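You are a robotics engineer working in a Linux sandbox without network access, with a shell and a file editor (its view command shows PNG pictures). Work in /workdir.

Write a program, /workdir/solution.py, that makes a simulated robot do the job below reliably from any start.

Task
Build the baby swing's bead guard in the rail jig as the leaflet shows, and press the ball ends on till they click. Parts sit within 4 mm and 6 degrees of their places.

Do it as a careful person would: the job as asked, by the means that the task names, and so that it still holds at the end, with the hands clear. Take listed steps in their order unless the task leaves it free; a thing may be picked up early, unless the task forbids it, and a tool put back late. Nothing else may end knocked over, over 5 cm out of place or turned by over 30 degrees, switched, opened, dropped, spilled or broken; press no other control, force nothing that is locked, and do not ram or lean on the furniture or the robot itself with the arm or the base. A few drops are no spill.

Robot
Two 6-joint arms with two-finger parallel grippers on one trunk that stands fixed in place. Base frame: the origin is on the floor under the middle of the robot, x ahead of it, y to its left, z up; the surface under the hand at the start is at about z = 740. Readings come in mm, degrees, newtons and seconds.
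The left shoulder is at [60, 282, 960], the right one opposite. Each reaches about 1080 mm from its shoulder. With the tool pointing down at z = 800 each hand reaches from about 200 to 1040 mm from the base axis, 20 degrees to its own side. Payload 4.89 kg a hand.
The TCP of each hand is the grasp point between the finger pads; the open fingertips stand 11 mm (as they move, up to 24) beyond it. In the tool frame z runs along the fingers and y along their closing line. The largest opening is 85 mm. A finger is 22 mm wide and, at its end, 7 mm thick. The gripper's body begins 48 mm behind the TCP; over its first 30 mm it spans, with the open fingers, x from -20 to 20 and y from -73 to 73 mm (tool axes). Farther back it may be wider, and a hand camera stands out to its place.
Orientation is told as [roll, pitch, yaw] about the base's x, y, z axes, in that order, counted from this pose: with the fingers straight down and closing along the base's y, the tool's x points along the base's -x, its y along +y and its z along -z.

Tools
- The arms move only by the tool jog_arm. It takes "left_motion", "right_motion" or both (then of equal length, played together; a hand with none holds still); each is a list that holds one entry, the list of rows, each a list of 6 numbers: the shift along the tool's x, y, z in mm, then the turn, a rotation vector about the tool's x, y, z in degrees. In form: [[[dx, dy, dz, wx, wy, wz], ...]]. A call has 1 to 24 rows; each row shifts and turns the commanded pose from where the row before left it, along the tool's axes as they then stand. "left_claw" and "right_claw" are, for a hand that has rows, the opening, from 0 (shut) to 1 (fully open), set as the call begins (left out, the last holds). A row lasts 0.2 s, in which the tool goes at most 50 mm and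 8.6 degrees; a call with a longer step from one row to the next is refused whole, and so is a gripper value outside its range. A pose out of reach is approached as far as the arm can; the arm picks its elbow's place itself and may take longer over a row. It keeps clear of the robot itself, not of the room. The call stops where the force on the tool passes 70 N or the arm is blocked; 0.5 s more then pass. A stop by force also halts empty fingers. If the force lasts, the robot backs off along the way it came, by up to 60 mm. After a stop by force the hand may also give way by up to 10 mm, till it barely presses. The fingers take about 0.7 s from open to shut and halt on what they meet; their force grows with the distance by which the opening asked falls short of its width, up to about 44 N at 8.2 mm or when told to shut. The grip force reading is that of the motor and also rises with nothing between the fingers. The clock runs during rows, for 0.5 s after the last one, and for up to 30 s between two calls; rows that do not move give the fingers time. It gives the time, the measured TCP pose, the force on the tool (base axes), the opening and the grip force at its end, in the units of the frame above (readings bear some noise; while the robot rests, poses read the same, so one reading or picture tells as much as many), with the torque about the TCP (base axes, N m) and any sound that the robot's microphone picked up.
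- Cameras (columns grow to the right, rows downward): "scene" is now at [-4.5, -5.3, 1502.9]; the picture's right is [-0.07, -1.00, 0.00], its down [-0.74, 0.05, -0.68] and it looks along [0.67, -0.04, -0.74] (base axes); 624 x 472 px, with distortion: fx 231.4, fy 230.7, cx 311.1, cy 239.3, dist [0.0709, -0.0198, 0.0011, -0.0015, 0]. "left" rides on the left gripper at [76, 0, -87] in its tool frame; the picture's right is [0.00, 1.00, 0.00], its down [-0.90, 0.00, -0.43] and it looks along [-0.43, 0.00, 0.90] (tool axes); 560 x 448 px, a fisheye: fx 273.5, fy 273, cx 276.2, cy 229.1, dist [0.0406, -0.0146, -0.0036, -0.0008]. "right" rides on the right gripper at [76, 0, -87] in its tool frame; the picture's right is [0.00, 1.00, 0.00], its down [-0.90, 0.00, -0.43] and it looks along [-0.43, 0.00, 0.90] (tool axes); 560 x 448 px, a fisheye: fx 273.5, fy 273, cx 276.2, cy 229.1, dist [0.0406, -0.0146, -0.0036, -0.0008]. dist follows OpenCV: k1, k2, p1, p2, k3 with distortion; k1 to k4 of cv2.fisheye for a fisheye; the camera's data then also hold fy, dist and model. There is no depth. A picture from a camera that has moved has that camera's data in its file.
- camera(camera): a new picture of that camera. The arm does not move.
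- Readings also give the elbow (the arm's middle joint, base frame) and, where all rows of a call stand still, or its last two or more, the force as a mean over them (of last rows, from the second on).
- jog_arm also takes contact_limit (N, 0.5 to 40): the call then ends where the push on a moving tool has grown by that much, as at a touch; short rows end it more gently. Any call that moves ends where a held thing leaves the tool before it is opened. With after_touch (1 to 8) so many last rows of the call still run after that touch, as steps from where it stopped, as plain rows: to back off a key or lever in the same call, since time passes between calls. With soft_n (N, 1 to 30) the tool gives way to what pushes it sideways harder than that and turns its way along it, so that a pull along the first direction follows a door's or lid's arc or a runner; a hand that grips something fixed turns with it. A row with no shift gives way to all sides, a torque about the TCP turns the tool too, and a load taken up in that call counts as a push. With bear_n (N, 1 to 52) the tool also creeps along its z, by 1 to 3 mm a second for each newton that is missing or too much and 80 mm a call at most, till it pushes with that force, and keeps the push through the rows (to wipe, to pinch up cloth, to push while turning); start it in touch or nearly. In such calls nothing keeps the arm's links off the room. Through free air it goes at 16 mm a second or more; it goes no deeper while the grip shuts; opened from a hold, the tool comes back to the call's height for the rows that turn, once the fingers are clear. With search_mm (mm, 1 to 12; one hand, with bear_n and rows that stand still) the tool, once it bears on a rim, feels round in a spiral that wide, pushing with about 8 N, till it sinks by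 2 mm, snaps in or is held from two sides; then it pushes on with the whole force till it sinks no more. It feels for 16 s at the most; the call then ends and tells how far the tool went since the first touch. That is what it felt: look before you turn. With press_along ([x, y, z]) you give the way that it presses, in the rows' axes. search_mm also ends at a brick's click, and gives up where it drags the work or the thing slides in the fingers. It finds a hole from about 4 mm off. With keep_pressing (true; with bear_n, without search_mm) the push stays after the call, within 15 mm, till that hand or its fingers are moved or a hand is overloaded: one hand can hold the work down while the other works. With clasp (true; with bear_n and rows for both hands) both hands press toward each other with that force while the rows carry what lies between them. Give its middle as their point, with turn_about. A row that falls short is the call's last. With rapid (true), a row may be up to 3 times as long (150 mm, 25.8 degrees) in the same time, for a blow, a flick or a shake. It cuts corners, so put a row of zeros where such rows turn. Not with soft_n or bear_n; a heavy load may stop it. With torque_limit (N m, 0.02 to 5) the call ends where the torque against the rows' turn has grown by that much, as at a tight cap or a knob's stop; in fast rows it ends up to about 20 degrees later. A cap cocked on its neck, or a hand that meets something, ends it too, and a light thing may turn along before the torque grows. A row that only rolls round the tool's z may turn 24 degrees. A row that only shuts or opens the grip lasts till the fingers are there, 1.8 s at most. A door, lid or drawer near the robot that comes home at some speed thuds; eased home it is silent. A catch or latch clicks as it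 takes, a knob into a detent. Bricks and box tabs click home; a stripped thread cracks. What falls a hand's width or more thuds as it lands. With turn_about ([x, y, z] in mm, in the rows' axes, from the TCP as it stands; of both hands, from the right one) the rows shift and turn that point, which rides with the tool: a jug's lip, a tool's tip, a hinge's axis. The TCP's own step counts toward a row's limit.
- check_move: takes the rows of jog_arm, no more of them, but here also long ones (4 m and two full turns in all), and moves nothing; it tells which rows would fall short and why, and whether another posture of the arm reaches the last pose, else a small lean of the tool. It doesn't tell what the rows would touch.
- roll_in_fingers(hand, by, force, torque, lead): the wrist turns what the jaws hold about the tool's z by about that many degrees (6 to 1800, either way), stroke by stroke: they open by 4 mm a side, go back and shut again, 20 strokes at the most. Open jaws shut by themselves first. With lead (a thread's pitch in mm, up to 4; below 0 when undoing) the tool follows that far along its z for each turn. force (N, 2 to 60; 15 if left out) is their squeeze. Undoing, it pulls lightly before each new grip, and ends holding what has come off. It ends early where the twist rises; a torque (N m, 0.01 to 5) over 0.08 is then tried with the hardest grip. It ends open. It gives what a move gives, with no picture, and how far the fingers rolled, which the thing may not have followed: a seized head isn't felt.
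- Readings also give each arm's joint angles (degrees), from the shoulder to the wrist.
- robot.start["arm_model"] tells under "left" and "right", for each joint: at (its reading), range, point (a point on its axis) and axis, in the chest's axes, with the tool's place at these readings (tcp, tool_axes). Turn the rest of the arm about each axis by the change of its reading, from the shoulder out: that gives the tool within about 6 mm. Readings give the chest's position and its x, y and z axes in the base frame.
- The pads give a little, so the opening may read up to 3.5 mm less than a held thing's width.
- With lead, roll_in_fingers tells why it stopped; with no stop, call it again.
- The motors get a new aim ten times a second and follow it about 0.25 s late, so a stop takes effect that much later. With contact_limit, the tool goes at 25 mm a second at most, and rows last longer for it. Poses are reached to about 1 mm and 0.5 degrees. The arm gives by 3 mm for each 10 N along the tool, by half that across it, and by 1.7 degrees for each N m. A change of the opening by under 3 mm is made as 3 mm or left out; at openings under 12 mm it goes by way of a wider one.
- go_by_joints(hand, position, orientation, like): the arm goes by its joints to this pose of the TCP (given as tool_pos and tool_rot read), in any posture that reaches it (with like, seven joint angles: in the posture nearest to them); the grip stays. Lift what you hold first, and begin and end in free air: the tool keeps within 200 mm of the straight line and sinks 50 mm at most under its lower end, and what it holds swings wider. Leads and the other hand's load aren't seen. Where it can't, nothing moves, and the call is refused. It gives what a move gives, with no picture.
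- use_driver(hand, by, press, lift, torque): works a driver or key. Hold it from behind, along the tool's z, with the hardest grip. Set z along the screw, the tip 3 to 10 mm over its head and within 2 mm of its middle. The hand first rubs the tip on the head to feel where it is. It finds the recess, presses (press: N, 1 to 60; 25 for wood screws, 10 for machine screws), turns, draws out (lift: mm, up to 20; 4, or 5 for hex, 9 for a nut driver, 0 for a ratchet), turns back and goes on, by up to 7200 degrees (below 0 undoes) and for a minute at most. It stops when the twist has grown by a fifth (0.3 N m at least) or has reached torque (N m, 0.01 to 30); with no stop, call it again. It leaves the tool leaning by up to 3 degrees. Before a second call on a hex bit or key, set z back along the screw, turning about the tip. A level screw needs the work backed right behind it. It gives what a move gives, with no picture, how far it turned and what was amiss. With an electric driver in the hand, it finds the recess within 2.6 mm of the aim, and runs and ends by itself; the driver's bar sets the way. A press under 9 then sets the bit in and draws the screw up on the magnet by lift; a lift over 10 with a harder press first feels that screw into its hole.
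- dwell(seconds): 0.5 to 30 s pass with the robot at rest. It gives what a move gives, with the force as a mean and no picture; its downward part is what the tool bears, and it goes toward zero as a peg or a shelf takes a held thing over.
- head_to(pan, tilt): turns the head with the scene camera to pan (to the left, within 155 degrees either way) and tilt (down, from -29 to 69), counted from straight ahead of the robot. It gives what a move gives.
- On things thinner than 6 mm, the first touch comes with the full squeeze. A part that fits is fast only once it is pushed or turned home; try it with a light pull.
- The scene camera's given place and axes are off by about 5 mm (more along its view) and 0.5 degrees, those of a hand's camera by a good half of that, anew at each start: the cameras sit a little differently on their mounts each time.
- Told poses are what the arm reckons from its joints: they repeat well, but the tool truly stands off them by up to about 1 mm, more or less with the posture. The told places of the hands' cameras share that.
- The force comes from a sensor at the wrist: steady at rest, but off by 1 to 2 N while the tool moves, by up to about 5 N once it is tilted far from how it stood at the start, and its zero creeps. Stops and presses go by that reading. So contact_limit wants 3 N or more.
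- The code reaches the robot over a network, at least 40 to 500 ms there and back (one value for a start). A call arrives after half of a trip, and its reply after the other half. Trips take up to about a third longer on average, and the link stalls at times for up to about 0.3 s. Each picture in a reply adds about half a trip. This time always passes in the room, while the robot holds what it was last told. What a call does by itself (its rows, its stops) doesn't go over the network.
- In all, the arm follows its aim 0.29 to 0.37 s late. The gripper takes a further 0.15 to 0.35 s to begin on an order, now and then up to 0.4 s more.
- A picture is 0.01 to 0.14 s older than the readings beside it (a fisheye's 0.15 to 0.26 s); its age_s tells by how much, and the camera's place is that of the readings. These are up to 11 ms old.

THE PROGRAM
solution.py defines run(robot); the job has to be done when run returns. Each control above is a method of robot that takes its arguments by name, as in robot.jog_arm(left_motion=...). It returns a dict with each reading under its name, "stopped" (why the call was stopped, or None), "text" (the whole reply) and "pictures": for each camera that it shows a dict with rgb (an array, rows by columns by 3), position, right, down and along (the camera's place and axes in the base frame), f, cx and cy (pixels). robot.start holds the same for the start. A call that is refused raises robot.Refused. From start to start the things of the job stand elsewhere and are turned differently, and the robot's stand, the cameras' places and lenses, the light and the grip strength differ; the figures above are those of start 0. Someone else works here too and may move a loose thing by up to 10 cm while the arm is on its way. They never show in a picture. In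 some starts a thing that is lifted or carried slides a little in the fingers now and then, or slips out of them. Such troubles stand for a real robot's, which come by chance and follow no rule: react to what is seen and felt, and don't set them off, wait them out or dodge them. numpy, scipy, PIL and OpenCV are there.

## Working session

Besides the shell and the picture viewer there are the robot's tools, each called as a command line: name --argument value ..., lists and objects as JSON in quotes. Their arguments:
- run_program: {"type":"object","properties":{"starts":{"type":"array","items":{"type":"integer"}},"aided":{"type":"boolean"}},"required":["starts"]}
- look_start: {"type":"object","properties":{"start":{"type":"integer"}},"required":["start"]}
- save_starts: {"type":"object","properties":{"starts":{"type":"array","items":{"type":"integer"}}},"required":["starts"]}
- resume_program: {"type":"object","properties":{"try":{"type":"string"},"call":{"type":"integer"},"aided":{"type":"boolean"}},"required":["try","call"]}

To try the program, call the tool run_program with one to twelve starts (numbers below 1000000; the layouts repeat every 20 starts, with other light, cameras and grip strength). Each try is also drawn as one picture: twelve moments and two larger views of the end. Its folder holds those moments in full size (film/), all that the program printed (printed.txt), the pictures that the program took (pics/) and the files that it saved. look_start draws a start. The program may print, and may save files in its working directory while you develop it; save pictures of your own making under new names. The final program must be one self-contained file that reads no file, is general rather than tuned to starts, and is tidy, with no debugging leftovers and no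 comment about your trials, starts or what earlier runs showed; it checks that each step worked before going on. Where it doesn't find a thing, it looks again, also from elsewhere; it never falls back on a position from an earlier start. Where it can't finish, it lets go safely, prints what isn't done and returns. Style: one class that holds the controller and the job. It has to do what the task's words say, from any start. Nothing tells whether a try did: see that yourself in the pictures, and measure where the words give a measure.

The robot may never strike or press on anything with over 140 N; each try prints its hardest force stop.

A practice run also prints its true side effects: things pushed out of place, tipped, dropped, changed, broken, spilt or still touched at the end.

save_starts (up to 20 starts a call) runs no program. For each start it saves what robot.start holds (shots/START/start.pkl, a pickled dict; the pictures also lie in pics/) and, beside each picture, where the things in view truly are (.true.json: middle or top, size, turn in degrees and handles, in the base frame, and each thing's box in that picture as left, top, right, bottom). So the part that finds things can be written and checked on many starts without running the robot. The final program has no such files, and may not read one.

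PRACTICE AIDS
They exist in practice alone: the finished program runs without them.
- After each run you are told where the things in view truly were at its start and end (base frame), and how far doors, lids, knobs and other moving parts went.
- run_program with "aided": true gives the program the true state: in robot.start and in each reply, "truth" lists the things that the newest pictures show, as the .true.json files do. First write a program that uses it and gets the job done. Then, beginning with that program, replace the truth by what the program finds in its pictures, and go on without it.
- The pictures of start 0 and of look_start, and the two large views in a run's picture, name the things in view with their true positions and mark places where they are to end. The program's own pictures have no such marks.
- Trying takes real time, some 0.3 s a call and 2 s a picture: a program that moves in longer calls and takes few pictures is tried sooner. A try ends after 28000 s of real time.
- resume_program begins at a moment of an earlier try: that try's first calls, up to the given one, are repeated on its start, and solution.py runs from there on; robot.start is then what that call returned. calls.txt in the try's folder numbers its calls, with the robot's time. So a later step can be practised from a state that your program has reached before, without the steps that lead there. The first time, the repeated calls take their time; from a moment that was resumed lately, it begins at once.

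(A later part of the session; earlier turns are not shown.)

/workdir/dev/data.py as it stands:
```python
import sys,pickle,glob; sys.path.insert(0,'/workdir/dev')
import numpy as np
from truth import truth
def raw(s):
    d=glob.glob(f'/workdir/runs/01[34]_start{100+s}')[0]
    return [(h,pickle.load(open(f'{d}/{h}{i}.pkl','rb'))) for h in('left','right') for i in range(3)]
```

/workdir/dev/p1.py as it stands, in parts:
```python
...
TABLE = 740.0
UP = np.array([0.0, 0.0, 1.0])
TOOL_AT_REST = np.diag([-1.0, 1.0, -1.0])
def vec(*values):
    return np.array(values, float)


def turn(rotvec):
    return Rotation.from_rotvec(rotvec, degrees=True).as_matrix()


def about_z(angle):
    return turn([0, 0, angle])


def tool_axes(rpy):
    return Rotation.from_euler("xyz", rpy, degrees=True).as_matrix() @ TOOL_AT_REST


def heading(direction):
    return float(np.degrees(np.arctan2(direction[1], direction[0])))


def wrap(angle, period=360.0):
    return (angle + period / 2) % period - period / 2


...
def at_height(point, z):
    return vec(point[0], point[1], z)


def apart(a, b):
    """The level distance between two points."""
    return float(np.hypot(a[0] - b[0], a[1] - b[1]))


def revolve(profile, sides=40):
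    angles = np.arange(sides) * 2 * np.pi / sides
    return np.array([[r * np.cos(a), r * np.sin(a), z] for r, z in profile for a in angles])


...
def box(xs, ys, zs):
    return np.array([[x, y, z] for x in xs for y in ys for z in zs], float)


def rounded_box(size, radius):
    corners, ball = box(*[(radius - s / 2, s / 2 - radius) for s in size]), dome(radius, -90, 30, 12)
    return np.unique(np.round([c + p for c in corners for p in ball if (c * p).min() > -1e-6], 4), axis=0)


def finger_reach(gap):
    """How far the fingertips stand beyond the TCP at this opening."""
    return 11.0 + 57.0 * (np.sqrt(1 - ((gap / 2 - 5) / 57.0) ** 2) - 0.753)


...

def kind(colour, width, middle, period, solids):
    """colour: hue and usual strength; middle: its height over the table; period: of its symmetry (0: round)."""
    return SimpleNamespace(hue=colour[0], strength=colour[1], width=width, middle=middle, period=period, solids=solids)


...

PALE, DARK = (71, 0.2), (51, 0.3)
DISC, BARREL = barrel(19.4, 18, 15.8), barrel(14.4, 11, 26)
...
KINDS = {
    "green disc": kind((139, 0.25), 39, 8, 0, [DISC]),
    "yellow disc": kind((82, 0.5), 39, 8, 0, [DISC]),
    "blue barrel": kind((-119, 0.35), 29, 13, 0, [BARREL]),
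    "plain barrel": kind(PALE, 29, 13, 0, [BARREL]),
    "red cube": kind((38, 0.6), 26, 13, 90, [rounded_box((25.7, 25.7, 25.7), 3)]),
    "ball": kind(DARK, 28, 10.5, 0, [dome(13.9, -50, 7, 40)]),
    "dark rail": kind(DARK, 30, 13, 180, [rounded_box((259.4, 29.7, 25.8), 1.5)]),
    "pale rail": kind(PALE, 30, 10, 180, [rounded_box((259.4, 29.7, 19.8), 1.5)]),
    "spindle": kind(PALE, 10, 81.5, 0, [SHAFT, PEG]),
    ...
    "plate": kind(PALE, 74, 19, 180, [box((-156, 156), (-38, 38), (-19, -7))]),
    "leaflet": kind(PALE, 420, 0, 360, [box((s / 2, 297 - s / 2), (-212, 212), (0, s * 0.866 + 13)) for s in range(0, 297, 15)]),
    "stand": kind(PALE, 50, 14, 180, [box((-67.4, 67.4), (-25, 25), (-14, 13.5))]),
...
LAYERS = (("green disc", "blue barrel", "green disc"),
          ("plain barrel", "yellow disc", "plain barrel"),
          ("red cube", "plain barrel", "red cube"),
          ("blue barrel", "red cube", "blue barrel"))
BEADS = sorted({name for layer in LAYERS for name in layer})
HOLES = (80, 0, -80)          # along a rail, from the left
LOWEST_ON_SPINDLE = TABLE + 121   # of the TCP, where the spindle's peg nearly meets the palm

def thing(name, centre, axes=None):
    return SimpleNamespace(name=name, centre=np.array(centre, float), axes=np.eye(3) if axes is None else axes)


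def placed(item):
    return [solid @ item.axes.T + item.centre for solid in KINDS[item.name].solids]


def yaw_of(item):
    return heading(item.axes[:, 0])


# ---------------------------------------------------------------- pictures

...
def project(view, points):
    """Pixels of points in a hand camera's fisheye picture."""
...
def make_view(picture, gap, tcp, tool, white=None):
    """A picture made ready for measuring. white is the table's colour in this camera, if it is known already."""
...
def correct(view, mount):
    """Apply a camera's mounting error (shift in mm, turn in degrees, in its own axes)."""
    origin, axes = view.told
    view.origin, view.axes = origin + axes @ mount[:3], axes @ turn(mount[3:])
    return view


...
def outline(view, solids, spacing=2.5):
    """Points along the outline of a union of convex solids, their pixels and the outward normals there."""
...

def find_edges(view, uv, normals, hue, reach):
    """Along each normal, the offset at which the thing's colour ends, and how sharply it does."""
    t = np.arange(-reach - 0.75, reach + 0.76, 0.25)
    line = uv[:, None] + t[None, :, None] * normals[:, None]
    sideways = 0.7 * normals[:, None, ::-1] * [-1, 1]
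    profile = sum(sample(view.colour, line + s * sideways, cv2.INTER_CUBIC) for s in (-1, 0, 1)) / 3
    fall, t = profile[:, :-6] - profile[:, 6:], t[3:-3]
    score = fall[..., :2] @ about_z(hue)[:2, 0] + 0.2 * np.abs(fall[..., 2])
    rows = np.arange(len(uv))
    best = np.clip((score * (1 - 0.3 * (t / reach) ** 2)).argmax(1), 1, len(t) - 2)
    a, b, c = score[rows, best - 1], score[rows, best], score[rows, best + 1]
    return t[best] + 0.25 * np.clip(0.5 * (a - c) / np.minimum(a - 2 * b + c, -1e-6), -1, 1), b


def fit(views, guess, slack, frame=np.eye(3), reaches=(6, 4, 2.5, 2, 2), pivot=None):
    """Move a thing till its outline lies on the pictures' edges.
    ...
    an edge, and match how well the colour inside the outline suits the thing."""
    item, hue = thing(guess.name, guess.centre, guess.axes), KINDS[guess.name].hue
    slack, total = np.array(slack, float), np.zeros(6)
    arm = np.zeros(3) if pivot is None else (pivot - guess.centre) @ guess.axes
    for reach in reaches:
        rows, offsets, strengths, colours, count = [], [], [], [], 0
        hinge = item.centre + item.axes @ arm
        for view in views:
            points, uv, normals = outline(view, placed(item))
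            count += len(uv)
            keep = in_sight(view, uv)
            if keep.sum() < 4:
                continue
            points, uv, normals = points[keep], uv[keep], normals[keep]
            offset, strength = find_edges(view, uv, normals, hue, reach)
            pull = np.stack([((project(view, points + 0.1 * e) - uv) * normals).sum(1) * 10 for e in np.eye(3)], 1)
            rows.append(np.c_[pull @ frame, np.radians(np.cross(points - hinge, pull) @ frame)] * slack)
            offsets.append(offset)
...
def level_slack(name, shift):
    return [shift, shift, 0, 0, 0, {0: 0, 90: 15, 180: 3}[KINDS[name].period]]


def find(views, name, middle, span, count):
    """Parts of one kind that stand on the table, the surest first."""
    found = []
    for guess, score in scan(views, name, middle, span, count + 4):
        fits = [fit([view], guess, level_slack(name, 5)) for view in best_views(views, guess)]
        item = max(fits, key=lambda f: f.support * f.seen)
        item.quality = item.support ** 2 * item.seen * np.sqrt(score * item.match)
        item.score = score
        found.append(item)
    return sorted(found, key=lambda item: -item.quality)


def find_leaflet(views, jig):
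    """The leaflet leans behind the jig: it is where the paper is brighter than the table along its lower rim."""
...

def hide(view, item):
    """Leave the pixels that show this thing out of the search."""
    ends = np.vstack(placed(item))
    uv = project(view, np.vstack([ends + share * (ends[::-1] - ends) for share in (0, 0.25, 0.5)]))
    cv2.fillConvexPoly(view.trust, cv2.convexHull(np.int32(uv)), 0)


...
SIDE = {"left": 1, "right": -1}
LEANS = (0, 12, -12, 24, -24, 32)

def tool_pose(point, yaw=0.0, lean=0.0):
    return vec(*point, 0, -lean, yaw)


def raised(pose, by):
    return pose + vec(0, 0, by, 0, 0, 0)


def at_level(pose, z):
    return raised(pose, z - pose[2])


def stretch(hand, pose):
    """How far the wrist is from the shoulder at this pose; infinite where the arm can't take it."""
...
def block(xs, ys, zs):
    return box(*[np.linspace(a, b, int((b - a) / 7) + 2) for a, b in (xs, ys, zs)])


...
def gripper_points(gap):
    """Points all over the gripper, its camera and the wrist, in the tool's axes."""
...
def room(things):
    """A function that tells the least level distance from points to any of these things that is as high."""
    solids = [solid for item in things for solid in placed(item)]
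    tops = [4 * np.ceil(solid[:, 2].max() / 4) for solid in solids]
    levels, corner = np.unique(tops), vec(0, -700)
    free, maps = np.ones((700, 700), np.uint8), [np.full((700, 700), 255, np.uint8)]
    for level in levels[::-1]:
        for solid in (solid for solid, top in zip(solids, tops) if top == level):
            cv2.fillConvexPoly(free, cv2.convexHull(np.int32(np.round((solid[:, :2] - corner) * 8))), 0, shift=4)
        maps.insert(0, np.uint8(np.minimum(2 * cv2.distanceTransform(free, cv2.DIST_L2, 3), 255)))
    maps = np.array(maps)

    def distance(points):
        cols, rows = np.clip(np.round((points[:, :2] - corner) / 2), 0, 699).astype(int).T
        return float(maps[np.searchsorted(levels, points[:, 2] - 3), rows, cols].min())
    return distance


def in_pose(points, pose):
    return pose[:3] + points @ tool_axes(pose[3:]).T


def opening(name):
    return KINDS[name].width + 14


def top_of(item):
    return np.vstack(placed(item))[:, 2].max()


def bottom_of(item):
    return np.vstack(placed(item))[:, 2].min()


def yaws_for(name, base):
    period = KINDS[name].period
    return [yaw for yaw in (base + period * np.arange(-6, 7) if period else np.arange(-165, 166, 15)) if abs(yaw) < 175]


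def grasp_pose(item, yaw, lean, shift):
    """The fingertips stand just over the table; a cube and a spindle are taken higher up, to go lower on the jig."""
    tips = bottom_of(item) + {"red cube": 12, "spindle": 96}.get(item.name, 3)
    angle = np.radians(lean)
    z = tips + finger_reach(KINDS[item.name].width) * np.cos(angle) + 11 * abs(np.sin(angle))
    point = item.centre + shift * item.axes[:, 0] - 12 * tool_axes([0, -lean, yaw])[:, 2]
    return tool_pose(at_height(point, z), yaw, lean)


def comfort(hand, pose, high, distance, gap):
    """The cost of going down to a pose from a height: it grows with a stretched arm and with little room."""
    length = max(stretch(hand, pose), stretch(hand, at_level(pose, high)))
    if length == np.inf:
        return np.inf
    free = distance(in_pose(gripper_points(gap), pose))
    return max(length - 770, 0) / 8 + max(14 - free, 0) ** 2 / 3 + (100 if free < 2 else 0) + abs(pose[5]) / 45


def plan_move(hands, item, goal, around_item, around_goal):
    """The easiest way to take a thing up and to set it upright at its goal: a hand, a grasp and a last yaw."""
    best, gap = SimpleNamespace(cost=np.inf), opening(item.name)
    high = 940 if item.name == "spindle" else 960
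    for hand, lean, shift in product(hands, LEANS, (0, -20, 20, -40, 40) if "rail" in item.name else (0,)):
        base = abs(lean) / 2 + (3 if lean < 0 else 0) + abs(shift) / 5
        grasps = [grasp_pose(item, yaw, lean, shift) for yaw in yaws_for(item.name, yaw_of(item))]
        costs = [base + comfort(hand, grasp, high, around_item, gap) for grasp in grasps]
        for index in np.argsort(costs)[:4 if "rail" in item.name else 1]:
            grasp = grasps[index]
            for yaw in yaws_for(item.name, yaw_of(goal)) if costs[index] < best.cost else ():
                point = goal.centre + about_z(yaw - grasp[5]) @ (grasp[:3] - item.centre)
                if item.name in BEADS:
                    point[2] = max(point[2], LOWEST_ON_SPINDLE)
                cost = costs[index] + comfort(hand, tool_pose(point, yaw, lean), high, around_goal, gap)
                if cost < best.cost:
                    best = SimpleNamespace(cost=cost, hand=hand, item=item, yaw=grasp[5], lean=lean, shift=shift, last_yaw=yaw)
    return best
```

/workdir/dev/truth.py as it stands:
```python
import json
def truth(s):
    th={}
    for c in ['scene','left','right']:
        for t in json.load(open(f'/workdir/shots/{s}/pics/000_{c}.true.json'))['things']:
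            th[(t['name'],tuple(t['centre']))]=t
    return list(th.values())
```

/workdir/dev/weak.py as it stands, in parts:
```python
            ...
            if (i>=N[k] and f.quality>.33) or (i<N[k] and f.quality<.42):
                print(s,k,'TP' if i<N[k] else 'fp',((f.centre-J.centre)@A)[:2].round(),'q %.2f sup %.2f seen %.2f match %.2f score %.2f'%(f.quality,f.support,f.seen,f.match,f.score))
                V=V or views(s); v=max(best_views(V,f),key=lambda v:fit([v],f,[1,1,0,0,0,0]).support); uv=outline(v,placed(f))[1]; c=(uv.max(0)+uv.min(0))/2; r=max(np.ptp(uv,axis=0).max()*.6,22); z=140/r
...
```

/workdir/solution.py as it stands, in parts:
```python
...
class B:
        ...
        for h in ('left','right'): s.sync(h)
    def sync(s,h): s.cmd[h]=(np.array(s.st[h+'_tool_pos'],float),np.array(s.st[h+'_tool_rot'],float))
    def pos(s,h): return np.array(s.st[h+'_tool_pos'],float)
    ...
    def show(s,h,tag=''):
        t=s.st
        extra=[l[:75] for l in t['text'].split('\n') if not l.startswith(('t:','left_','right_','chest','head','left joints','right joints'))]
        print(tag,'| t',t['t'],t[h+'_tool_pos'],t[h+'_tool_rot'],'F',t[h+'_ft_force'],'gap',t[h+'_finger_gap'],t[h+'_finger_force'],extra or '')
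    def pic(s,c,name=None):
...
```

```bash
cd /workdir; python - <<'E'
import re
s=open('dev/p1.py').read()
s=s.replace('''def kind(colour, width, middle, period, solids):
    """colour: hue and usual strength; middle: its height over the table; period: of its symmetry (0: round)."""
    return SimpleNamespace(hue=colour[0], strength=colour[1], width=width, middle=middle, period=period, solids=solids)
''','''def kind(colour, width, middle, period, solids, holes=()):
    """colour: hue and usual strength; middle: its height over the table; period: of its symmetry (0: round)."""
    return SimpleNamespace(hue=colour[0], strength=colour[1], width=width, middle=middle, period=period,
                           solids=solids, holes=holes)


def rail(colour, height):
    return kind(colour, 30, height / 2, 180, [rounded_box((259.4, 29.7, height - 0.2), 1.5)],
                [revolve([(5.5, height / 2)], 20) + vec(along, 0, 0) for along in HOLES])
''')
s=s.replace('''kind(DARK, 30, 13, 180, [rounded_box((259.4, 29.7, 25.8), 1.5)])''','rail(DARK, 26)')
s=s.replace('''kind(PALE, 30, 10, 180, [rounded_box((259.4, 29.7, 19.8), 1.5)])''','rail(PALE, 20)')
s=s.replace('''HOLES = (80, 0, -80)          # along a rail, from the left
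''','')
s=s.replace('''PALE, DARK = ''','''HOLES = (80, 0, -80)   # along a rail, from the left
PALE, DARK = ''')
s=s.replace("[box((s / 2, 297 - s / 2), (-212, 212), (0, s * 0.866 + 13)) for s in range(0, 297, 15)]","[box((s / 2 - 3, 300 - s / 2), (-212, 212), (0, s * 0.866)) for s in range(1, 300, 8)]")
s=s.replace('''def placed(item):
    return [solid @ item.axes.T + item.centre for solid in KINDS[item.name].solids]
''','''def placed(item, solids=None):
    return [solid @ item.axes.T + item.centre for solid in (KINDS[item.name].solids if solids is None else solids)]
''')
s=s.replace('''def find_edges(''','''def contours(view, item):
    """A thing's outline and the rims of its holes, with the normals pointing off the material."""
    rims = [outline(view, [rim]) for rim in placed(item, KINDS[item.name].holes)]
    return [np.vstack(column) for column in zip(outline(view, placed(item)), *[(p, uv, -n) for p, uv, n in rims])]


def find_edges(''')
s=s.replace("points, uv, normals = outline(view, placed(item))\n            count","points, uv, normals = contours(view, item)\n            count")
s=s.replace("        item.score = score\n","")
s=s.replace('''def hide(view, item):
    """Leave the pixels that show this thing out of the search."""
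    ends = np.vstack(placed(item))
    uv = project(view, np.vstack([ends + share * (ends[::-1] - ends) for share in (0, 0.25, 0.5)]))
    cv2.fillConvexPoly(view.trust, cv2.convexHull(np.int32(uv)), 0)
''','''def without(view, things):
    """A copy of a view with the pixels that show these things left out."""
    view, free = SimpleNamespace(**vars(view)), np.ones_like(view.open)
    for item in things:
        uv = outline(view, [np.vstack(placed(item))])[1]
        cv2.fillPoly(free, [np.int32(np.round(uv))], 0)
    free = cv2.erode(free, np.ones((5, 5)))
    view.open, view.trust = view.open * free, view.trust * free
    return view


def calibrate(views, beads, mount):
    """The mounting error of a camera that makes its views of some beads agree with each other."""
    beads = [thing(bead.name, bead.centre, bead.axes) for bead in beads]
    for reaches in ((12, 8, 4, 2.5, 2), (4, 2.5, 2)):
        sightings = []
        for view, (index, bead) in product(views, enumerate(beads)):
            if np.linalg.norm(bead.centre - correct(view, mount).origin) < 420:
                found = fit([view], bead, level_slack(bead.name, 8), reaches=reaches)
                if found.support > 0.8 and found.seen > 0.97:
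                    sightings.append((view, index, project(view, found.centre)))
        if len(sightings) < 8:
            return None

        def misfit(x):
            shifts = x[6:].reshape(-1, 2) @ np.eye(2, 3)
            errors = [project(correct(view, x[:6]), beads[i].centre + shifts[i]) - uv for view, i, uv in sightings]
            return np.concatenate([*errors, 0.15 * x[:6] / [3, 3, 3, 0.3, 0.3, 0.3], 0.01 * x[6:]])
        result = least_squares(misfit, np.r_[mount, np.zeros(2 * len(beads))], loss="soft_l1", f_scale=0.3)
        x = result.x
        mount = x[:6]
        for bead, shift in zip(beads, x[6:].reshape(-1, 2)):
            bead.centre[:2] += shift
    print("calib", len(sightings), mount.round(2), np.median(np.abs(result.fun[:2 * len(sightings)])).round(2))  #DBG
    return mount
''')
s=s.replace("tops = [4 * np.ceil(solid[:, 2].max() / 4) for solid in solids]","tops = [np.round(solid[:, 2].max()) for solid in solids]")
i=s.index('def opening(name)'); j=s.index('def top_of')
s=s[:i]+s[j:]
i=s.index('def grasp_pose')
s=s[:i]+'''def grasp_pose(item, yaw, lean, shift):
    """The fingertips stand just over the table; a cube and a spindle are taken higher up, to go lower on the jig."""
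    tips = bottom_of(item) + {"red cube": 12, "spindle": 96, "pale rail": 6, "dark rail": 6}.get(item.name, 3)
    angle = np.radians(lean)
    z = tips + finger_reach(KINDS[item.name].width) * np.cos(angle) + 11 * abs(np.sin(angle))
    point = item.centre + shift * item.axes[:, 0] - 12 * tool_axes([0, -lean, yaw])[:, 2]
    return tool_pose(at_height(point, z), yaw, lean)


def comfort(hand, pose, high, distance, gap):
    """The cost of going down to a pose from a height: it grows with a stretched arm and with little room."""
    length = max(stretch(hand, pose), stretch(hand, at_level(pose, high)))
    if length == np.inf:
        return np.inf
    free = distance(in_pose(gripper_points(gap), pose))
    return max(length - 770, 0) / 8 + max(14 - free, 0) ** 2 / 3 + (100 if free < 2 else 0) + abs(pose[5]) / 45


def plan_move(item, goal, around_item, around_goal):
    """The easiest way to take a thing up and to set it upright at its goal: a hand, a grasp and a last yaw."""
    best, long = SimpleNamespace(cost=np.inf), "rail" in item.name
    high = 940 if item.name == "spindle" else 960
    for hand, lean, shift, play in product(SIDE, LEANS, (0, -20, 20, -40, 40) if long else (0,), (14, 8)):
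        gap = KINDS[item.name].width + play
        base = abs(lean) / 2 + (3 if lean < 0 else 0) + abs(shift) / 5 + (14 - play)
        if base >= best.cost:
            continue
        grasps = [grasp_pose(item, yaw, lean, shift) for yaw in yaws_for(item.name, yaw_of(item))]
        costs = [base + comfort(hand, grasp, high, around_item, gap) for grasp in grasps]
        for index in np.argsort(costs)[:2 if long else 1]:
            grasp = grasps[index]
            for yaw in yaws_for(item.name, yaw_of(goal)) if costs[index] < best.cost else ():
                point = goal.centre + about_z(yaw - grasp[5]) @ (grasp[:3] - item.centre)
                if item.name in BEADS and bottom_of(goal) > TABLE + 5:
                    point[2] = max(point[2], LOWEST_ON_SPINDLE)
                cost = costs[index] + comfort(hand, tool_pose(point, yaw, lean), high, around_goal, gap)
                if cost < best.cost:
                    best = SimpleNamespace(cost=cost, hand=hand, item=item, gap=gap, yaw=grasp[5], lean=lean,
                                           shift=shift, last_yaw=yaw)
    return best
'''
s=s.replace("if abs(yaw) < 175]","if abs(yaw) < 172]")
open('dev/p1.py','w').write(s)
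E
cat > dev/p2.py <<'E'


# ---------------------------------------------------------------- the robot

STILL = [0.0] * 6
HIGH = 1050
SEATED = TABLE + 25   # the middle of the dark rail in the jig


class Setback(Exception):
    """A step went wrong in a way that a fresh look may mend."""


def assembly():
    """The leaflet's steps: each part, its place along the jig and the height of its middle."""
    steps = [("dark rail", 0, SEATED)] + [("spindle", along, TABLE + 90.5) for along in HOLES]
    tops = dict.fromkeys(HOLES, SEATED + 13)
    for layer in LAYERS:
        for name, along in zip(layer, HOLES):
            steps.append((name, along, tops[along] + KINDS[name].middle))
            tops[along] += 2 * KINDS[name].middle
    return steps + [("pale rail", 0, tops[0] + 10)] + [("ball", along, TABLE + 163.5) for along in HOLES]


def along_y(item):
    """The same thing, with its long axis pointing to the robot's left."""
    return thing(item.name, item.centre, about_z(90 + wrap(yaw_of(item) - 90, 180)))


def hull_points(item):
    solid = np.vstack(KINDS[item.name].solids)
    return placed(item, [block(*zip(solid.min(0), solid.max(0)))])[0]


class BeadGuard:
    def __init__(self, robot):
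        self.robot, self.reading = robot, robot.start
        self.hand, self.held, self.clicked = "left", None, False
        self.mount, self.white = {hand: np.zeros(6) for hand in SIDE}, dict.fromkeys(SIDE)
        self.jig = self.leaflet = None
        self.fixtures, self.loose, self.built = [], [], []
        self.todo, self.surveys = assembly(), 0

    def log(self, *a):  #DBG
        self.lines = getattr(self, "lines", []) + ["%.0f " % self.reading["t"] + " ".join(str(np.round(x, 1)) if isinstance(x, (float, np.ndarray)) else str(x) for x in a)]  #DBG
        open("log.txt", "w").write("\n".join(self.lines) + "\n")  #DBG

    def dump(self, name, **kw):  #DBG
        import pickle  #DBG
        self.count = getattr(self, "count", 0) + 1  #DBG
        pickle.dump(dict(kw, hand=self.hand, st={k: v for k, v in self.reading.items() if k != "pictures"}, mount=self.mount[self.hand], white=self.white[self.hand], held=self.held, built=self.built, loose=self.loose, fixtures=self.fixtures, jig=self.jig), open("%s%03d.pkl" % (name, self.count), "wb"))  #DBG

    # ---- readings

    def read(self, name):
        return self.reading[f"{self.hand}_{name}"]

    def pose(self):
        return vec(*self.read("tool_pos"), *self.read("tool_rot"))

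    def things(self):
        return self.fixtures + self.loose + self.built

    def look(self):
        picture, pose = self.robot.camera(camera=self.hand), self.pose()
        self.dump("v", pic=picture["pictures"][self.hand], truth=picture.get("truth"))  #DBG
        self.log("  view", self.count)  #DBG
        view = make_view(picture["pictures"][self.hand], self.read("finger_gap"), pose[:3], tool_axes(pose[3:]),
                         self.white[self.hand])
        self.white[self.hand] = view.white
        return correct(view, self.mount[self.hand])

    # ---- motion

    def jog(self, rows, gap=None, **options):
        """Play rows with the hand in use; returns why they were stopped, if they were."""
        if gap is not None:
            options[f"{self.hand}_claw"] = float(np.clip(gap / 85, 0, 1))
        self.reading = self.robot.jog_arm(**{f"{self.hand}_motion": [rows]}, **options)
        self.clicked |= "snap" in str(self.reading.get("heard"))
        if self.reading.get("heard") or self.reading["stopped"]: self.log("  heard", self.reading.get("heard"), str(self.reading["stopped"])[:90], self.pose(), self.read("ft_force"), self.read("finger_gap"))  #DBG
        if self.held and gap is None and self.read("finger_gap") < 0.5 * KINDS[self.held.name].width:
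            name, self.held = self.held.name, None
            raise Setback(f"the {name} slipped out of the fingers")
        return self.reading["stopped"]

    def line(self, goal, step, rest=0, gap=None, **options):
        start = self.pose()
        change = goal - start
        count = int(np.ceil(max(np.linalg.norm(change[:3]) / step, np.linalg.norm(change[3:]) / 7.5, 1)))
        axes = [tool_axes(start[3:] + change[3:] * i / count) for i in range(count + 1)]
        rows = [[*map(float, a.T @ change[:3] / count), *map(float, Rotation.from_matrix(a.T @ b).as_rotvec(degrees=True))]
                for a, b in zip(axes, axes[1:])] + [STILL] * rest
        for first in range(0, len(rows), 24):
            stopped = self.jog(rows[first:first + 24], gap, **options)
            if stopped:
                return stopped

    def move(self, goal, gap=None, rest=0):
        """Go straight to a pose through free air."""
        stopped = self.line(goal, 35 if self.held else 45, rest, gap)
        if stopped or np.linalg.norm(self.pose()[:3] - goal[:3]) > 20:
            raise Setback(f"the {self.hand} hand did not get to its place ({stopped or 'out of reach'})")

    def settle(self, goal):
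        """Go to a pose as exactly as the arm can."""
        for _ in range(4):
            self.move(goal, rest=2)
            error = np.abs(self.pose() - goal)
            if error[:2].max() < 0.65 and error[3:].max() < 0.45:
                break

    def lower(self, z, force=6):
        """Go down gently; tells whether something was touched on the way."""
        return bool(self.line(at_level(self.pose(), z), 5, contact_limit=force))

    def rise(self, z):
        if z > self.pose()[2] + 2:
            self.move(at_level(self.pose(), z))

    def press(self, force, rows=6, **options):
        down = -tool_axes(self.pose()[3:])[2]
        self.jog([STILL] * rows, bear_n=force, press_along=list(map(float, down)), **options)

    def ease_off(self, unloaded):
        """Come up till the tool no longer pushes."""
        for _ in range(8):
            push = self.read("ft_force")[2] - unloaded
            if push < 2.5:
                break
            self.line(raised(self.pose(), push / 1.8), 45, rest=2)

    def grip(self, gap):
        self.jog([STILL] * 2, gap)

    def travel(self, goal, gap=None):
        """Go to a pose by the shortest way that is in reach and clear of everything known."""
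        start, distance = self.pose(), room(self.things())
        points = gripper_points(round(max(gap or 0, self.read("finger_gap"))))[::2]
        if self.held:
            points = np.vstack([points, hull_points(self.held)])

        def cost(path):
            legs = [np.linspace(a, b, int(np.abs(b - a).max() / 12) + 2) for a, b in zip([start] + path, path)]
            free = min(distance(in_pose(points, raised(pose, -8))) for pose in np.vstack(legs[1:-1]))
            beyond = sum(stretch(self.hand, pose) == np.inf for pose in np.vstack(legs))
            return 12 * sum(map(len, legs)) + 3 * max(25 - free, 0) ** 2 + 100 * beyond

        hub = (start + goal) / 2
        hub[0] = min(hub[0], self.jig.centre[0] - 150)
        levels = {start[2], goal[2], 860, 935, 960, 1000, HIGH}
        path = min(([at_level(pose, z) for pose in (start, *via, goal)] + [goal]
                    for z in levels if z >= min(goal[2], 860) for via in ([], [hub])), key=cost)
        self.log("  travel", len(path), "z", path[0][2], "cost", float(cost(path)), goal)  #DBG
        for pose in path[:-1]:
            if min(np.abs(pose - self.pose()).max(), np.abs(pose - goal).max()) > 2:
                self.move(pose, gap)
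        self.move(goal, gap, rest=2)

    def park(self):
        goal = tool_pose((500, 480 * SIDE[self.hand], HIGH))
        if self.jig:
            self.travel(goal)
        else:
            self.rise(HIGH)
            self.move(goal)

    def use(self, hand):
        if hand != self.hand:
            self.park()
            self.hand = hand

    def view_from(self, point, yaw=0.0):
        """A picture from a point, with the tool leaning as little as reach allows."""
        poses = [tool_pose(point + vec(back, 0, 0), yaw, lean) for back in range(0, -301, -50) for lean in (0, 12, 24)]
        self.travel(next((pose for pose in poses if stretch(self.hand, pose) < 800), poses[-1]))
        return self.look()

    # ---- finding things

    def find_jig(self):
        self.use("right")
        self.rise(HIGH)
        views = []
        for x, y in ((560, -20), (700, -150), (450, 80), (450, -300)):
            self.move(tool_pose((x, y, HIGH)), 85, rest=2)
            views.append(self.look())
            found = find(views, "jig", (650, 0), 400, 1)
            if found and found[0].quality > 0.3:
                return self.set_jig(found[0], views)
        raise Setback("the jig was not found")

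    def set_jig(self, jig, views):
        self.jig = along_y(jig)
        self.leaflet = find_leaflet(views, self.jig)
        self.fixtures = [self.jig, thing("plate", self.jig.centre, self.jig.axes), self.leaflet]

    def overview(self):
        """Pictures of the whole table by each hand, from other places each time."""
        shift = 45 * about_z(130 * self.surveys)[:, 0] * (self.surveys > 0)
        self.surveys += 1
        views = {}
        for hand in sorted(SIDE, key=lambda hand: hand != self.hand):
            self.use(hand)
            views[hand] = [self.view_from(at_height(self.jig.centre + shift + vec(x, y * SIDE[hand], 0), HIGH))
                           for x, y in ((-170, 110), (40, 110), (120, 340), (-130, 330))]
        return views

    def take_stock(self, views):
        """List the parts that are still needed and lie loose on the table."""
        if not self.built:
            jigs = find(views, "jig", self.jig.centre, 120, 1)
            self.set_jig(jigs[0] if jigs and jigs[0].quality > 0.3 else self.jig, views)
        views = [without(view, [self.leaflet] + self.built) for view in views]
        self.fixtures, self.loose = self.fixtures[:3], []
        needed = [name for name, _, _ in self.todo]
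        for name in ("stand", "dark rail", "pale rail", *BEADS, "ball"):
            count = 1 if name == "stand" else needed.count(name)
            for item in find(views, name, self.jig.centre, 540, count) if count else ():
                if count and item.quality > 0.15 and room(self.things())(at_height(item.centre, TABLE)[None]) > 6:
                    (self.fixtures if name == "stand" else self.loose).append(item)
                    count -= 1
                    self.log("  found", name, item.centre, yaw_of(item), "q %.2f" % item.quality)  #DBG
        for stand in self.fixtures[3:] if "spindle" in needed else ():
            guesses = [thing("spindle", at_height(stand.centre + along * stand.axes[:, 0], TABLE + 81.5)) for along in (-45, 0, 45)]
            fits = [(fit(views, guess, level_slack("spindle", 3)).support, guess) for guess in guesses]
            self.log("  spindles", [round(f[0], 2) for f in fits])  #DBG
            self.loose += [guess for _, guess in sorted(fits, key=lambda f: -f[0])[:needed.count("spindle")]]

    def survey(self):
        self.take_stock(sum(self.overview().values(), []))

    def calibrate_cameras(self):
        """Survey the table, then look at a free bead from all sides to learn how each camera sits on its hand."""
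        views = self.overview()
        self.take_stock(sum(views.values(), []))
        beads, distance = [item for item in self.loose if item.name in BEADS], room(self.things())
        stations = [vec(0, 0, 85, 0, 0, yaw) for yaw in (0, 90, -90)]
        stations += [vec(x, y, z, 0, 0, 0) for x, y, z in ((50, 80, 130), (50, -80, 130), (-50, 0, 170))]
        for hand in sorted(SIDE, key=lambda hand: hand != self.hand):
            self.use(hand)
            tours = [[tool_pose(bead.centre) + station for station in stations] for bead in beads]
            tours.sort(key=lambda tour: sum(min(comfort(hand, pose, 950, distance, 85), 500) for pose in tour)
                       + apart(tour[0], self.jig.centre + vec(-50, 120 * SIDE[hand], 0)) / 50)
            for tour in tours[:3]:
                close = []
                for pose in tour:
                    if comfort(hand, pose, 950, distance, 85) < 30:
                        self.travel(pose, 85)
                        close.append(self.look())
                mount = calibrate(views[hand] + close, beads, self.mount[hand])
                if mount is not None:
                    self.mount[hand] = mount
                    break
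        self.take_stock([correct(view, self.mount[hand]) for hand in SIDE for view in views[hand]])

    def measure(self, view, item, slack=4):
        """Where a thing is, close to where it is thought to be; None if the picture doesn't show it there."""
        others = [other for other in self.built if other is not item and top_of(other) > top_of(item)]
        view = without(view, others + ([self.in_hand()] if self.held else []))
        found = fit([view], item, level_slack(item.name, slack), reaches=(10, 6, 4, 2.5, 2, 2) if slack > 2 else (4, 2.5, 2, 2))
        self.log("  measure", item.name, found.centre, "d", (found.centre - item.centre)[:2], yaw_of(found), "sup %.2f seen %.2f match %.2f" % (found.support, found.seen, found.match))  #DBG
        return found if found.support > 0.55 and found.seen > 0.1 and found.match > 0.25 else None

    # ---- taking parts

    def in_hand(self):
        pose = self.pose()
        return thing(self.held.name, in_pose(self.held.centre, pose), tool_axes(pose[3:]) @ self.held.axes)

    def hold(self, item):
        pose = self.pose()
        axes = tool_axes(pose[3:])
        self.held = thing(item.name, (item.centre - pose[:3]) @ axes, axes.T @ item.axes)

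    def check_hold(self, view, slack):
        """Measure how the part sits between the fingers."""
        found = fit([view], self.in_hand(), slack, view.tool, (8, 5, 3, 2, 2), pivot=view.tcp + 12 * view.tool[:, 2])
        before = self.held  #DBG
        if found.support > 0.5:
            self.hold(found)
        self.log("  hold", self.held.centre, "d", self.held.centre - before.centre, Rotation.from_matrix(self.held.axes @ before.axes.T).as_rotvec(degrees=True), "sup %.2f seen %.2f gap %.1f" % (found.support, found.seen, self.read("finger_gap")))  #DBG

    def plan(self, goal, items, later=()):
        """The easiest move that brings one of these parts to the goal."""
        things = self.things() + list(later)
        beside = [other for other in things if top_of(other) > bottom_of(goal) + 2 and apart(other.centre, goal.centre) > 20]
        around_goal = room(beside + [self.leaflet])
        plans = [plan_move(item, goal, room([other for other in things if other is not item]), around_goal) for item in items]
        return min(plans, key=lambda plan: plan.cost, default=SimpleNamespace(cost=np.inf))

    def pick(self, plan):
        item, width = plan.item, KINDS[plan.item.name].width

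        def grasp():
            period = KINDS[item.name].period
            yaw = plan.yaw + (wrap(yaw_of(item) - plan.yaw, period) if period else 0)
            return grasp_pose(item, yaw, plan.lean, plan.shift)

        if "rail" in item.name:
            across = wrap(yaw_of(item) + 90, 180)
            item = self.measure(self.view_from(at_height(item.centre, 940), across), item)
        if item:
            self.travel(raised(grasp(), 60), plan.gap)
            item = self.measure(self.look(), item)
        if not item or apart(item.centre, plan.item.centre) > 10:
            raise Setback(f"the {plan.item.name} is not where it was")
        pose = grasp()
        self.settle(raised(pose, 50 if item.name == "spindle" else 32))
        if self.lower(pose[2]):
            raise Setback(f"the fingers met something beside the {item.name}")
        self.grip(0)
        if not width - 3.5 < self.read("finger_gap") < width + 2:
            self.grip(plan.gap)
            raise Setback(f"the {item.name} did not come between the fingers")
        self.loose.remove(plan.item)
        self.hold(item)
        self.held.centre[1] = 0
        sideways = np.linalg.norm(tool_axes(pose[3:])[:, 0] * [1, 1, 0])
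        self.check_hold(self.look(), [2 * sideways, 0.3, 0, 0, 0, 1.0 if KINDS[item.name].period else 0])
        self.rise(pose[2] + 45)

    # ---- setting parts down

    def pose_for(self, goal, plan, z):
        """The pose in which the part in hand stands upright over its goal, with its middle at a height."""
        axes = tool_axes([0, -plan.lean, plan.last_yaw])
        upright = (axes @ self.held.axes)[:, 2]
        axes = turn(np.degrees(np.cross(upright, UP))) @ axes
        period = KINDS[goal.name].period
        if period:
            axes = about_z(wrap(yaw_of(goal) - heading(axes @ self.held.axes[:, 0]), period)) @ axes
        angles = Rotation.from_matrix(axes @ TOOL_AT_REST).as_euler("xyz", degrees=True)
        return vec(*(at_height(goal.centre, z) - axes @ self.held.centre), *angles)

    def let_go(self, gap):
        self.held = None
        self.grip(gap)

    def guide(self, name):
        """What a part is lined up with: the jig, or the rail that is in it, or the rail on top."""
        rails = [item for item in self.built if "rail" in item.name]
        return rails[-1] if rails else self.jig

    def goal(self, step):
        name, along, z = step
        guide = self.guide(name)
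        return thing(name, at_height(guide.centre + along * guide.axes[:, 0], z), guide.axes)

    def sight(self, view, name):
        """Measure the guide anew with the hand that is about to use it."""
        guide = self.guide(name)
        found = self.measure(view, guide, 2 if self.built else 4)
        if found:
            guide.centre, guide.axes = found.centre, found.axes
        return found

    def insert(self, step, plan):
        """Bring the part in hand over its place and down onto it, feeling for the way where it catches."""
        name, _, z = step
        entry = {"dark rail": TABLE + 26, "spindle": SEATED + 13}.get(name, TABLE + 164) + z - bottom_of(self.goal(step))
        for _ in range(3):
            self.travel(self.pose_for(self.goal(step), plan, entry + 18))
            view = self.look()
            self.check_hold(view, [2, 0.3, 2, 0.5, 3, 0.5 if KINDS[name].period else 0])
            if "rail" not in name:
                self.sight(view, name)
            self.settle(self.pose_for(self.goal(step), plan, entry + 8))
            home = self.pose_for(self.goal(step), plan, z)[2]
            lowest = max(home - 4, LOWEST_ON_SPINDLE) if name in BEADS else home - 4
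            for _ in range(3):
                self.lower(lowest)
                self.log("  lowered", self.pose(), "home", home, "lowest", lowest)  #DBG
                if self.pose()[2] < lowest + (12 if name == "ball" else 10):
                    return home
                self.press(8, 2, search_mm=3)
                self.log("  searched", self.pose(), self.reading["text"].split("first touch")[-1][:40].replace("\n", " "))  #DBG
            self.rise(self.pose_for(self.goal(step), plan, entry + 18)[2])
        raise Setback(f"the {name} does not go in")

    def click_on(self, plan, unloaded):
        """Press the ball in hand home; if it slides in the fingers instead, press on its top."""
        if not self.clicked:
            self.press(22)
            self.log("  pressed", self.pose(), self.read("ft_force"), self.clicked)  #DBG
            self.ease_off(unloaded)
        ball = self.in_hand()
        self.let_go(plan.gap)
        for force in (26, 34):
            if self.clicked:
                return
            self.rise(TABLE + 215)
            self.grip(0)
            axes = tool_axes([0, -plan.lean, plan.last_yaw])
            over = tool_pose(at_height(ball.centre, TABLE + 190) - finger_reach(0) * axes[:, 2], plan.last_yaw, plan.lean)
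            self.settle(over)
            self.lower(over[2] - 16)
            self.press(force)
            self.log("  pressed top", self.pose(), self.read("ft_force"), self.clicked)  #DBG
            self.ease_off(unloaded)

    def fit_part(self, step):
        name = step[0]
        plan = self.plan(self.goal(step), [item for item in self.loose if item.name == name])
        if plan.cost == np.inf:
            raise Setback(f"no {name} is in sight and in reach")
        self.log("STEP", step[:2], plan.hand, "cost %.0f yaw %.0f/%.0f lean %d shift %d gap %d" % (plan.cost, plan.yaw, plan.last_yaw, plan.lean, plan.shift, plan.gap), plan.item.centre)  #DBG
        self.use(plan.hand)
        if "rail" in name and not self.sight(self.view_from(at_height(self.jig.centre, 950)), name):
            raise Setback("the jig is not where it was")
        self.pick(plan)
        self.clicked, unloaded = False, self.read("ft_force")[2]
        self.insert(step, plan)
        if name == "ball":
            self.click_on(plan, unloaded)
        else:
            self.let_go(plan.gap)
        part = self.goal(step)
        self.built.append(part)
        self.todo.remove(step)
        self.move(at_level(self.pose(), 950 if self.built[1:] else 880), rest=2)
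        self.measure(self.look(), part, 2)

    def put_down(self, plan, spot):
        self.travel(self.pose_for(spot, plan, spot.centre[2] + 35))
        self.check_hold(self.look(), [2, 0.3, 2, 0.5, 3, 0])
        self.settle(self.pose_for(spot, plan, spot.centre[2] + 15))
        self.lower(self.pose()[2] - 20)
        self.let_go(plan.gap)
        self.loose.append(spot)
        self.rise(self.pose()[2] + 50)

    def free_spot(self, item):
        """An open place on the table, near a part."""
        distance = room([other for other in self.things() if other is not item])
        spots = at_height(self.jig.centre, TABLE) + box(range(-220, -110, 15), range(-280, 281, 15), [0])
        spot = max(spots, key=lambda spot: min(distance(spot[None]), 65) - apart(spot, item.centre) / 40)
        return thing(item.name, at_height(spot, TABLE + KINDS[item.name].middle), self.jig.axes)

    def make_room(self):
        """Move the small parts that the finished work would hem in."""
        later = [self.goal(step) for step in self.todo if step[0] != "ball"]
        for item in [item for item in self.loose if item.name in (*BEADS, "ball") and apart(item.centre, self.jig.centre) < 220]:
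            spot = self.free_spot(item)
            now, then = self.plan(spot, [item]), self.plan(spot, [item], later)
            if then.cost > now.cost + 25:
                self.log("MOVE", item.name, item.centre, now.cost, then.cost, spot.centre)  #DBG
                self.use(now.hand)
                self.pick(now)
                self.put_down(now, spot)

    def build(self):
        self.find_jig()
        self.calibrate_cameras()
        self.make_room()
        setbacks = 0
        while self.todo and setbacks < 4:
            try:
                if setbacks:
                    self.survey()
                self.fit_part(self.todo[0])
                setbacks = 0
            except Setback as setback:
                print(f"Setback: {setback}.")
                self.log("SETBACK", setback)  #DBG
                setbacks += 1
                if self.held:
                    break
                self.rise(900)
        self.park()
        print("Not done:", self.todo) if self.todo else print("The bead guard is built.")


def run(robot):
    BeadGuard(robot).build()
E
cat > dev/mk.sh <<'E'
#!/bin/bash
cd /workdir
if [ "$1" = final ]; then cat dev/p1.py dev/p2.py | grep -v '#DBG' | python -c "
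import sys,re
s=sys.stdin.read()
s=re.sub(r'\n\n\n+(    [#d@])',r'\n\n\1',s)
sys.stdout.write(s)" > solution.py; else cat dev/p1.py dev/p2.py > solution.py; fi
python -c "import ast;ast.parse(open('/workdir/solution.py').read())" && wc -l solution.py
E
chmod +x dev/mk.sh; dev/mk.sh
cat > dev/t2.py <<'E'
import sys,time; sys.path.insert(0,'/workdir/dev'); sys.path.insert(0,'/workdir')
from data import raw
from solution import *
def mk(h,d,w=None): return make_view(d['pic'],d['st'][h+'_finger_gap'],np.array(d['st'][h+'_tool_pos']),tool_axes(d['st'][h+'_tool_rot']),w)
for s in map(int,sys.argv[1:]):
    t0=time.time()
    R=raw(s); W={'left':mk(*R[1]).white,'right':mk(*R[4]).white}; V=[mk(h,d,W[h]) for h,d in R]
    b=BeadGuard(SimpleNamespace(start=R[0][1]['st'])); b.log=lambda *a:None
    b.set_jig(find(V,'jig',(650,0),400,1)[0],V); b.take_stock(V); line=[len(b.loose),len(b.fixtures)]
    later=[b.goal(st) for st in b.todo if st[0]!='ball']
    for item in [i for i in b.loose if i.name in (*BEADS,'ball') and apart(i.centre,b.jig.centre)<220]:
        sp=b.free_spot(item); now,then=b.plan(sp,[item]),b.plan(sp,[item],later)
        if then.cost>now.cost+25: line.append('MOVE %s %.0f %.0f'%(item.name,now.cost,then.cost)); b.loose=[i for i in b.loose if i is not item]+[sp]
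    for st in list(b.todo):
        p=b.plan(b.goal(st),[i for i in b.loose if i.name==st[0]])
        if p.cost==np.inf: line.append('NONE '+st[0]); continue
        if p.cost>20: line.append('%s %s c%.0f y%.0f/%.0f l%d s%d g%d;'%(st[0][:6],p.hand[0],p.cost,p.yaw,p.last_yaw,p.lean,p.shift,p.gap))
        b.loose=[i for i in b.loose if i is not p.item]; b.built.append(b.goal(st))
    print(s,*line,'%.0fs'%(time.time()-t0),flush=True)
E
(python dev/t2.py 0 1 2 3 4 5 6 7 8 9 > /tmp/a.txt 2>&1 & python dev/t2.py 10 11 12 13 14 15 16 17 18 19 > /tmp/b.txt 2>&1; wait); cat /tmp/a.txt /tmp/b.txt
```

```text
1025 solution.py
0 20 4 22s
1 20 4 22s
2 20 4 20s
3 20 4 22s
4 20 4 22s
5 20 4 18s
6 20 4 MOVE plain barrel 24 165 pale r l c23 y-89/-90 l0 s40 g38; 21s
7 20 4 20s
8 20 4 22s
9 20 4 18s
10 20 4 23s
11 20 4 MOVE blue barrel 32 165 21s
12 20 4 19s
13 20 4 20s
14 20 4 21s
15 20 4 18s
16 20 4 pale r l c26 y88/-90 l0 s0 g38; 21s
17 20 4 red cu l c30 y-56/-0 l12 s0 g34; 20s
18 20 4 25s
19 20 4 19s
```

run_program --starts '[0]' --aided true

```text
start 0: the program ran to its end; ended at 381 s after 226 calls; force stops 0; side effects: none; picture: runs/016_start0/film.png
truly, at the start (base frame, mm): dark bottom rail middle [673.0, 24.0, 753.0], turned -93.0 degrees; green disc bead middle [661.0, -177.0, 748.0], turned 57.0 degrees; blue barrel bead middle [637.0, -304.0, 753.0], turned -110.0 degrees; green disc bead middle [476.0, 209.0, 748.0], turned 24.0 degrees; plain barrel bead middle [753.0, 257.0, 753.0], turned 1.0 degrees; yellow disc bead middle [607.0, 173.0, 748.0], turned 5.0 degrees; plain barrel bead middle [593.0, 86.0, 753.0], turned 28.0 degrees; red cube bead middle [854.0, 127.0, 753.0], turned 47.0 degrees; plain barrel bead middle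 [780.0, 208.0, 753.0], turned 65.0 degrees; red cube bead middle [883.0, 245.0, 753.0], turned 68.0 degrees; blue barrel bead middle [612.0, 15.0, 753.0], turned -100.0 degrees; red cube bead middle [689.0, 200.0, 753.0], turned 93.0 degrees; blue barrel bead middle [552.0, -268.0, 753.0], turned 64.0 degrees; pale top rail middle [861.0, -54.0, 750.0], turned -88.0 degrees; guard spindle middle [700.0, -259.0, 821.0], turned -99.0 degrees; guard spindle middle [745.0, -266.0, 821.0], turned -99.0 degrees
truly, at the end (base frame, mm): dark bottom rail middle [749.0, -20.0, 765.0], turned 90.0 degrees; green disc bead middle [661.0, -177.0, 748.0], turned 57.0 degrees; blue barrel bead middle [637.0, -304.0, 753.0], turned -110.0 degrees; green disc bead middle [476.0, 209.0, 748.0], turned 24.0 degrees; plain barrel bead middle [753.0, 257.0, 753.0], turned 1.0 degrees; yellow disc bead middle [607.0, 173.0, 748.0], turned 5.0 degrees; plain barrel bead middle [593.0, 86.0, 753.0], turned 28.0 degrees; red cube bead middle [854.0, 127.0, 753.0], turned 47.0 degrees; plain barrel bead middle [780.0, 208.0, 753.0], turned 65.0 degrees; red cube bead middle [883.0, 245.0, 753.0], turned 68.0 degrees; blue barrel bead middle [612.0, 15.0, 753.0], turned -100.0 degrees; red cube bead middle [689.0, 200.0, 753.0], turned 93.0 degrees; blue barrel bead middle [552.0, -268.0, 753.0], turned 64.0 degrees; pale top rail middle [861.0, -54.0, 750.0], turned -88.0 degrees; guard spindle middle [700.0, -259.0, 821.0], turned -99.0 degrees; guard spindle middle [745.0, -266.0, 821.0], turned -99.0 degrees
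calib 46 [ 0.84  1.78 -1.35  0.29  0.05 -0.17] 0.1
calib 31 [ 1.47 -0.02  1.43 -0.25 -0.09  0.13] 0.09
Setback: the dark rail slipped out of the fingers.
Setback: the spindle is not where it was.
Setback: the spindle is not where it was.
Setback: the spindle is not where it was.
Setback: the spindle is not where it was.
Not done: [('spindle', 0, 830.5), ('spindle', -80, 830.5), ('green disc', 80, 786.0), ('blue barrel', 0, 791.0), ('green disc', -80, 786.0), ('plain barrel', 80, 807.0), ('yellow disc', 0, 812.0), ('plain barrel', -80, 807.0), ('red cube', 80, 833.0), ('plain barrel', 0, 833.0), ('red cube', -80, 833.0), ('blue barrel', 80, 859.0), ('red cube', 0, 859.0), ('blue barrel', -80, 859.0), ('pale rail', 0, 882.0), ('ball', 80, 903.5), ('ball', 0, 903.5), ('ball', -80, 903.5)]
```

```bash
cd /workdir; grep -v "  travel\|  found" runs/016_start0/log.txt | sed -n '18,90p' | cut -c1-190
```

```text
83   view 17
90   view 18
96   view 19
98   view 20
101   view 21
101   spindles [0.66, 0.72, 0.72]
101 STEP ('dark rail', 0) left cost 15 yaw 87/-90 lean 0 shift -40 gap 44 [673.7  24.8 753. ]
124   view 22
124   measure jig [750.6 -20.4 759. ] d [ 0.3 -1.2] 90.1 sup 0.97 seen 1.00 match 0.82
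127   view 23
127   measure dark rail [673.6  24.7 753. ] d [-0.1 -0.1] 86.5 sup 0.96 seen 1.00 match 0.88
134   view 24
134   measure dark rail [673.7  24.4 753. ] d [ 0.1 -0.4] 86.6 sup 0.87 seen 0.96 match 0.94
139   view 25
139   hold [-40.4  -0.   17.2] d [-0.2 -0.   0. ] [ 0.  -0.   0.1] sup 0.77 seen 0.57 gap 30.1
141   heard None stopped in row 2 (left hand): the held thing left the tool; the commanded pose is now the  [ 6.712e+02 -1.600e+01  8.157e+02 -1.000e-01 -2.000e-01  8.660e+01] [0.0, -0.4, 0.
141 SETBACK the dark rail slipped out of the fingers
148   view 26
150   view 27
153   view 28
156   view 29
161   view 30
164   view 31
166   view 32
169   view 33
169   spindles [0.74, 0.69, 0.68]
169 STEP ('dark rail', 0) left cost 12 yaw 86/-90 lean 0 shift 0 gap 44 [671.   19.9 753. ]
183   view 34
183   measure jig [750.5 -19.9 759. ] d [-0.5  0.3] 90.1 sup 0.98 seen 1.00 match 0.82
186   view 35
186   measure dark rail [670.7  19.9 753. ] d [-0.3 -0.1] 85.6 sup 0.97 seen 1.00 match 0.90
193   view 36
193   measure dark rail [670.7  20.  753. ] d [-0.1  0.1] 85.6 sup 0.83 seen 1.00 match 0.89
198   view 37
198   hold [ 0.7  0.1 17. ] d [0.7 0.1 0. ] [-0.   0.  -0.1] sup 0.82 seen 0.54 gap 30.1
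206   view 38
206   hold [-0.3  0.5 17.7] d [-0.9  0.4  0.7] [ 0.1 -0.1  0. ] sup 0.69 seen 0.54 gap 30.1
211   heard None stopped in row 6 (left hand): the force on the tool changed by as much as was asked; the c [ 7.500e+02 -1.950e+01  7.822e+02  1.000e-01 -1.000e-01 -8.980e+01] [0.8, -0.5, 0.
211   lowered [ 7.500e+02 -1.950e+01  7.822e+02  1.000e-01 -1.000e-01 -8.980e+01] home 782.7 lowest 778.7
215   view 39
215   measure dark rail [750.  -18.8 765. ] d [-0.4  1.1] 89.9 sup 0.74 seen 1.00 match 0.97
215 STEP ('spindle', 80) right cost 0 yaw 0/0 lean 0 shift 0 gap 24 [ 790.  -272.4  821.5]
229   view 40
229   measure spindle [ 788.3 -272.3  821.5] d [-1.7  0.2] 0.0 sup 0.62 seen 1.00 match 0.82
236   view 41
236   hold [ 0.1  0.  48.1] d [0. 0. 0.] [0. 0. 0.] sup 0.44 seen 0.60 gap 9.9
242   view 42
242   hold [-0.8 -0.  48.4] d [-0.9 -0.   0.3] [-0.3 -0.6  0. ] sup 0.99 seen 0.61 gap 9.9
242   measure dark rail [750.  -18.8 765. ] d [-0.4  1.1] 90.0 sup 0.70 seen 0.95 match 0.92
247   heard None stopped in row 7 (right hand): the force on the tool changed by as much as was asked; the  [ 7.496e+02  6.080e+01  8.786e+02 -2.000e-01  8.000e-01  1.000e-01] [-0.5, 0.1, 1.
247   lowered [ 7.496e+02  6.080e+01  8.786e+02 -2.000e-01  8.000e-01  1.000e-01] home 878.9 lowest 874.9
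250   view 43
250   measure spindle [751.8  60.6 830.5] d [ 1.7 -0.6] 90.0 sup 0.79 seen 1.00 match 0.88
250 STEP ('spindle', 0) right cost 0 yaw 0/0 lean 0 shift 0 gap 24 [ 745.6 -265.6  821.5]
254   view 44
254   measure spindle [ 744.1 -265.5  821.5] d [-1.4  0.1] 0.0 sup 0.47 seen 1.00 match 0.83
254 SETBACK the spindle is not where it was
259   view 45
262   view 46
264   view 47
267   view 48
273   view 49
275   view 50
278   view 51
281   view 52
281   spindles [0.17, 0.67, 0.75]
281 STEP ('spindle', 0) right cost 0 yaw 0/0 lean 0 shift 0 gap 24 [ 700.3 -258.9  821.5]
293   view 53
293   measure spindle [ 699.7 -258.7  821.5] d [-0.6  0.3] 0.0 sup 0.37 seen 1.00 match 0.83
293 SETBACK the spindle is not where it was
298   view 54
300   view 55
303   view 56
```

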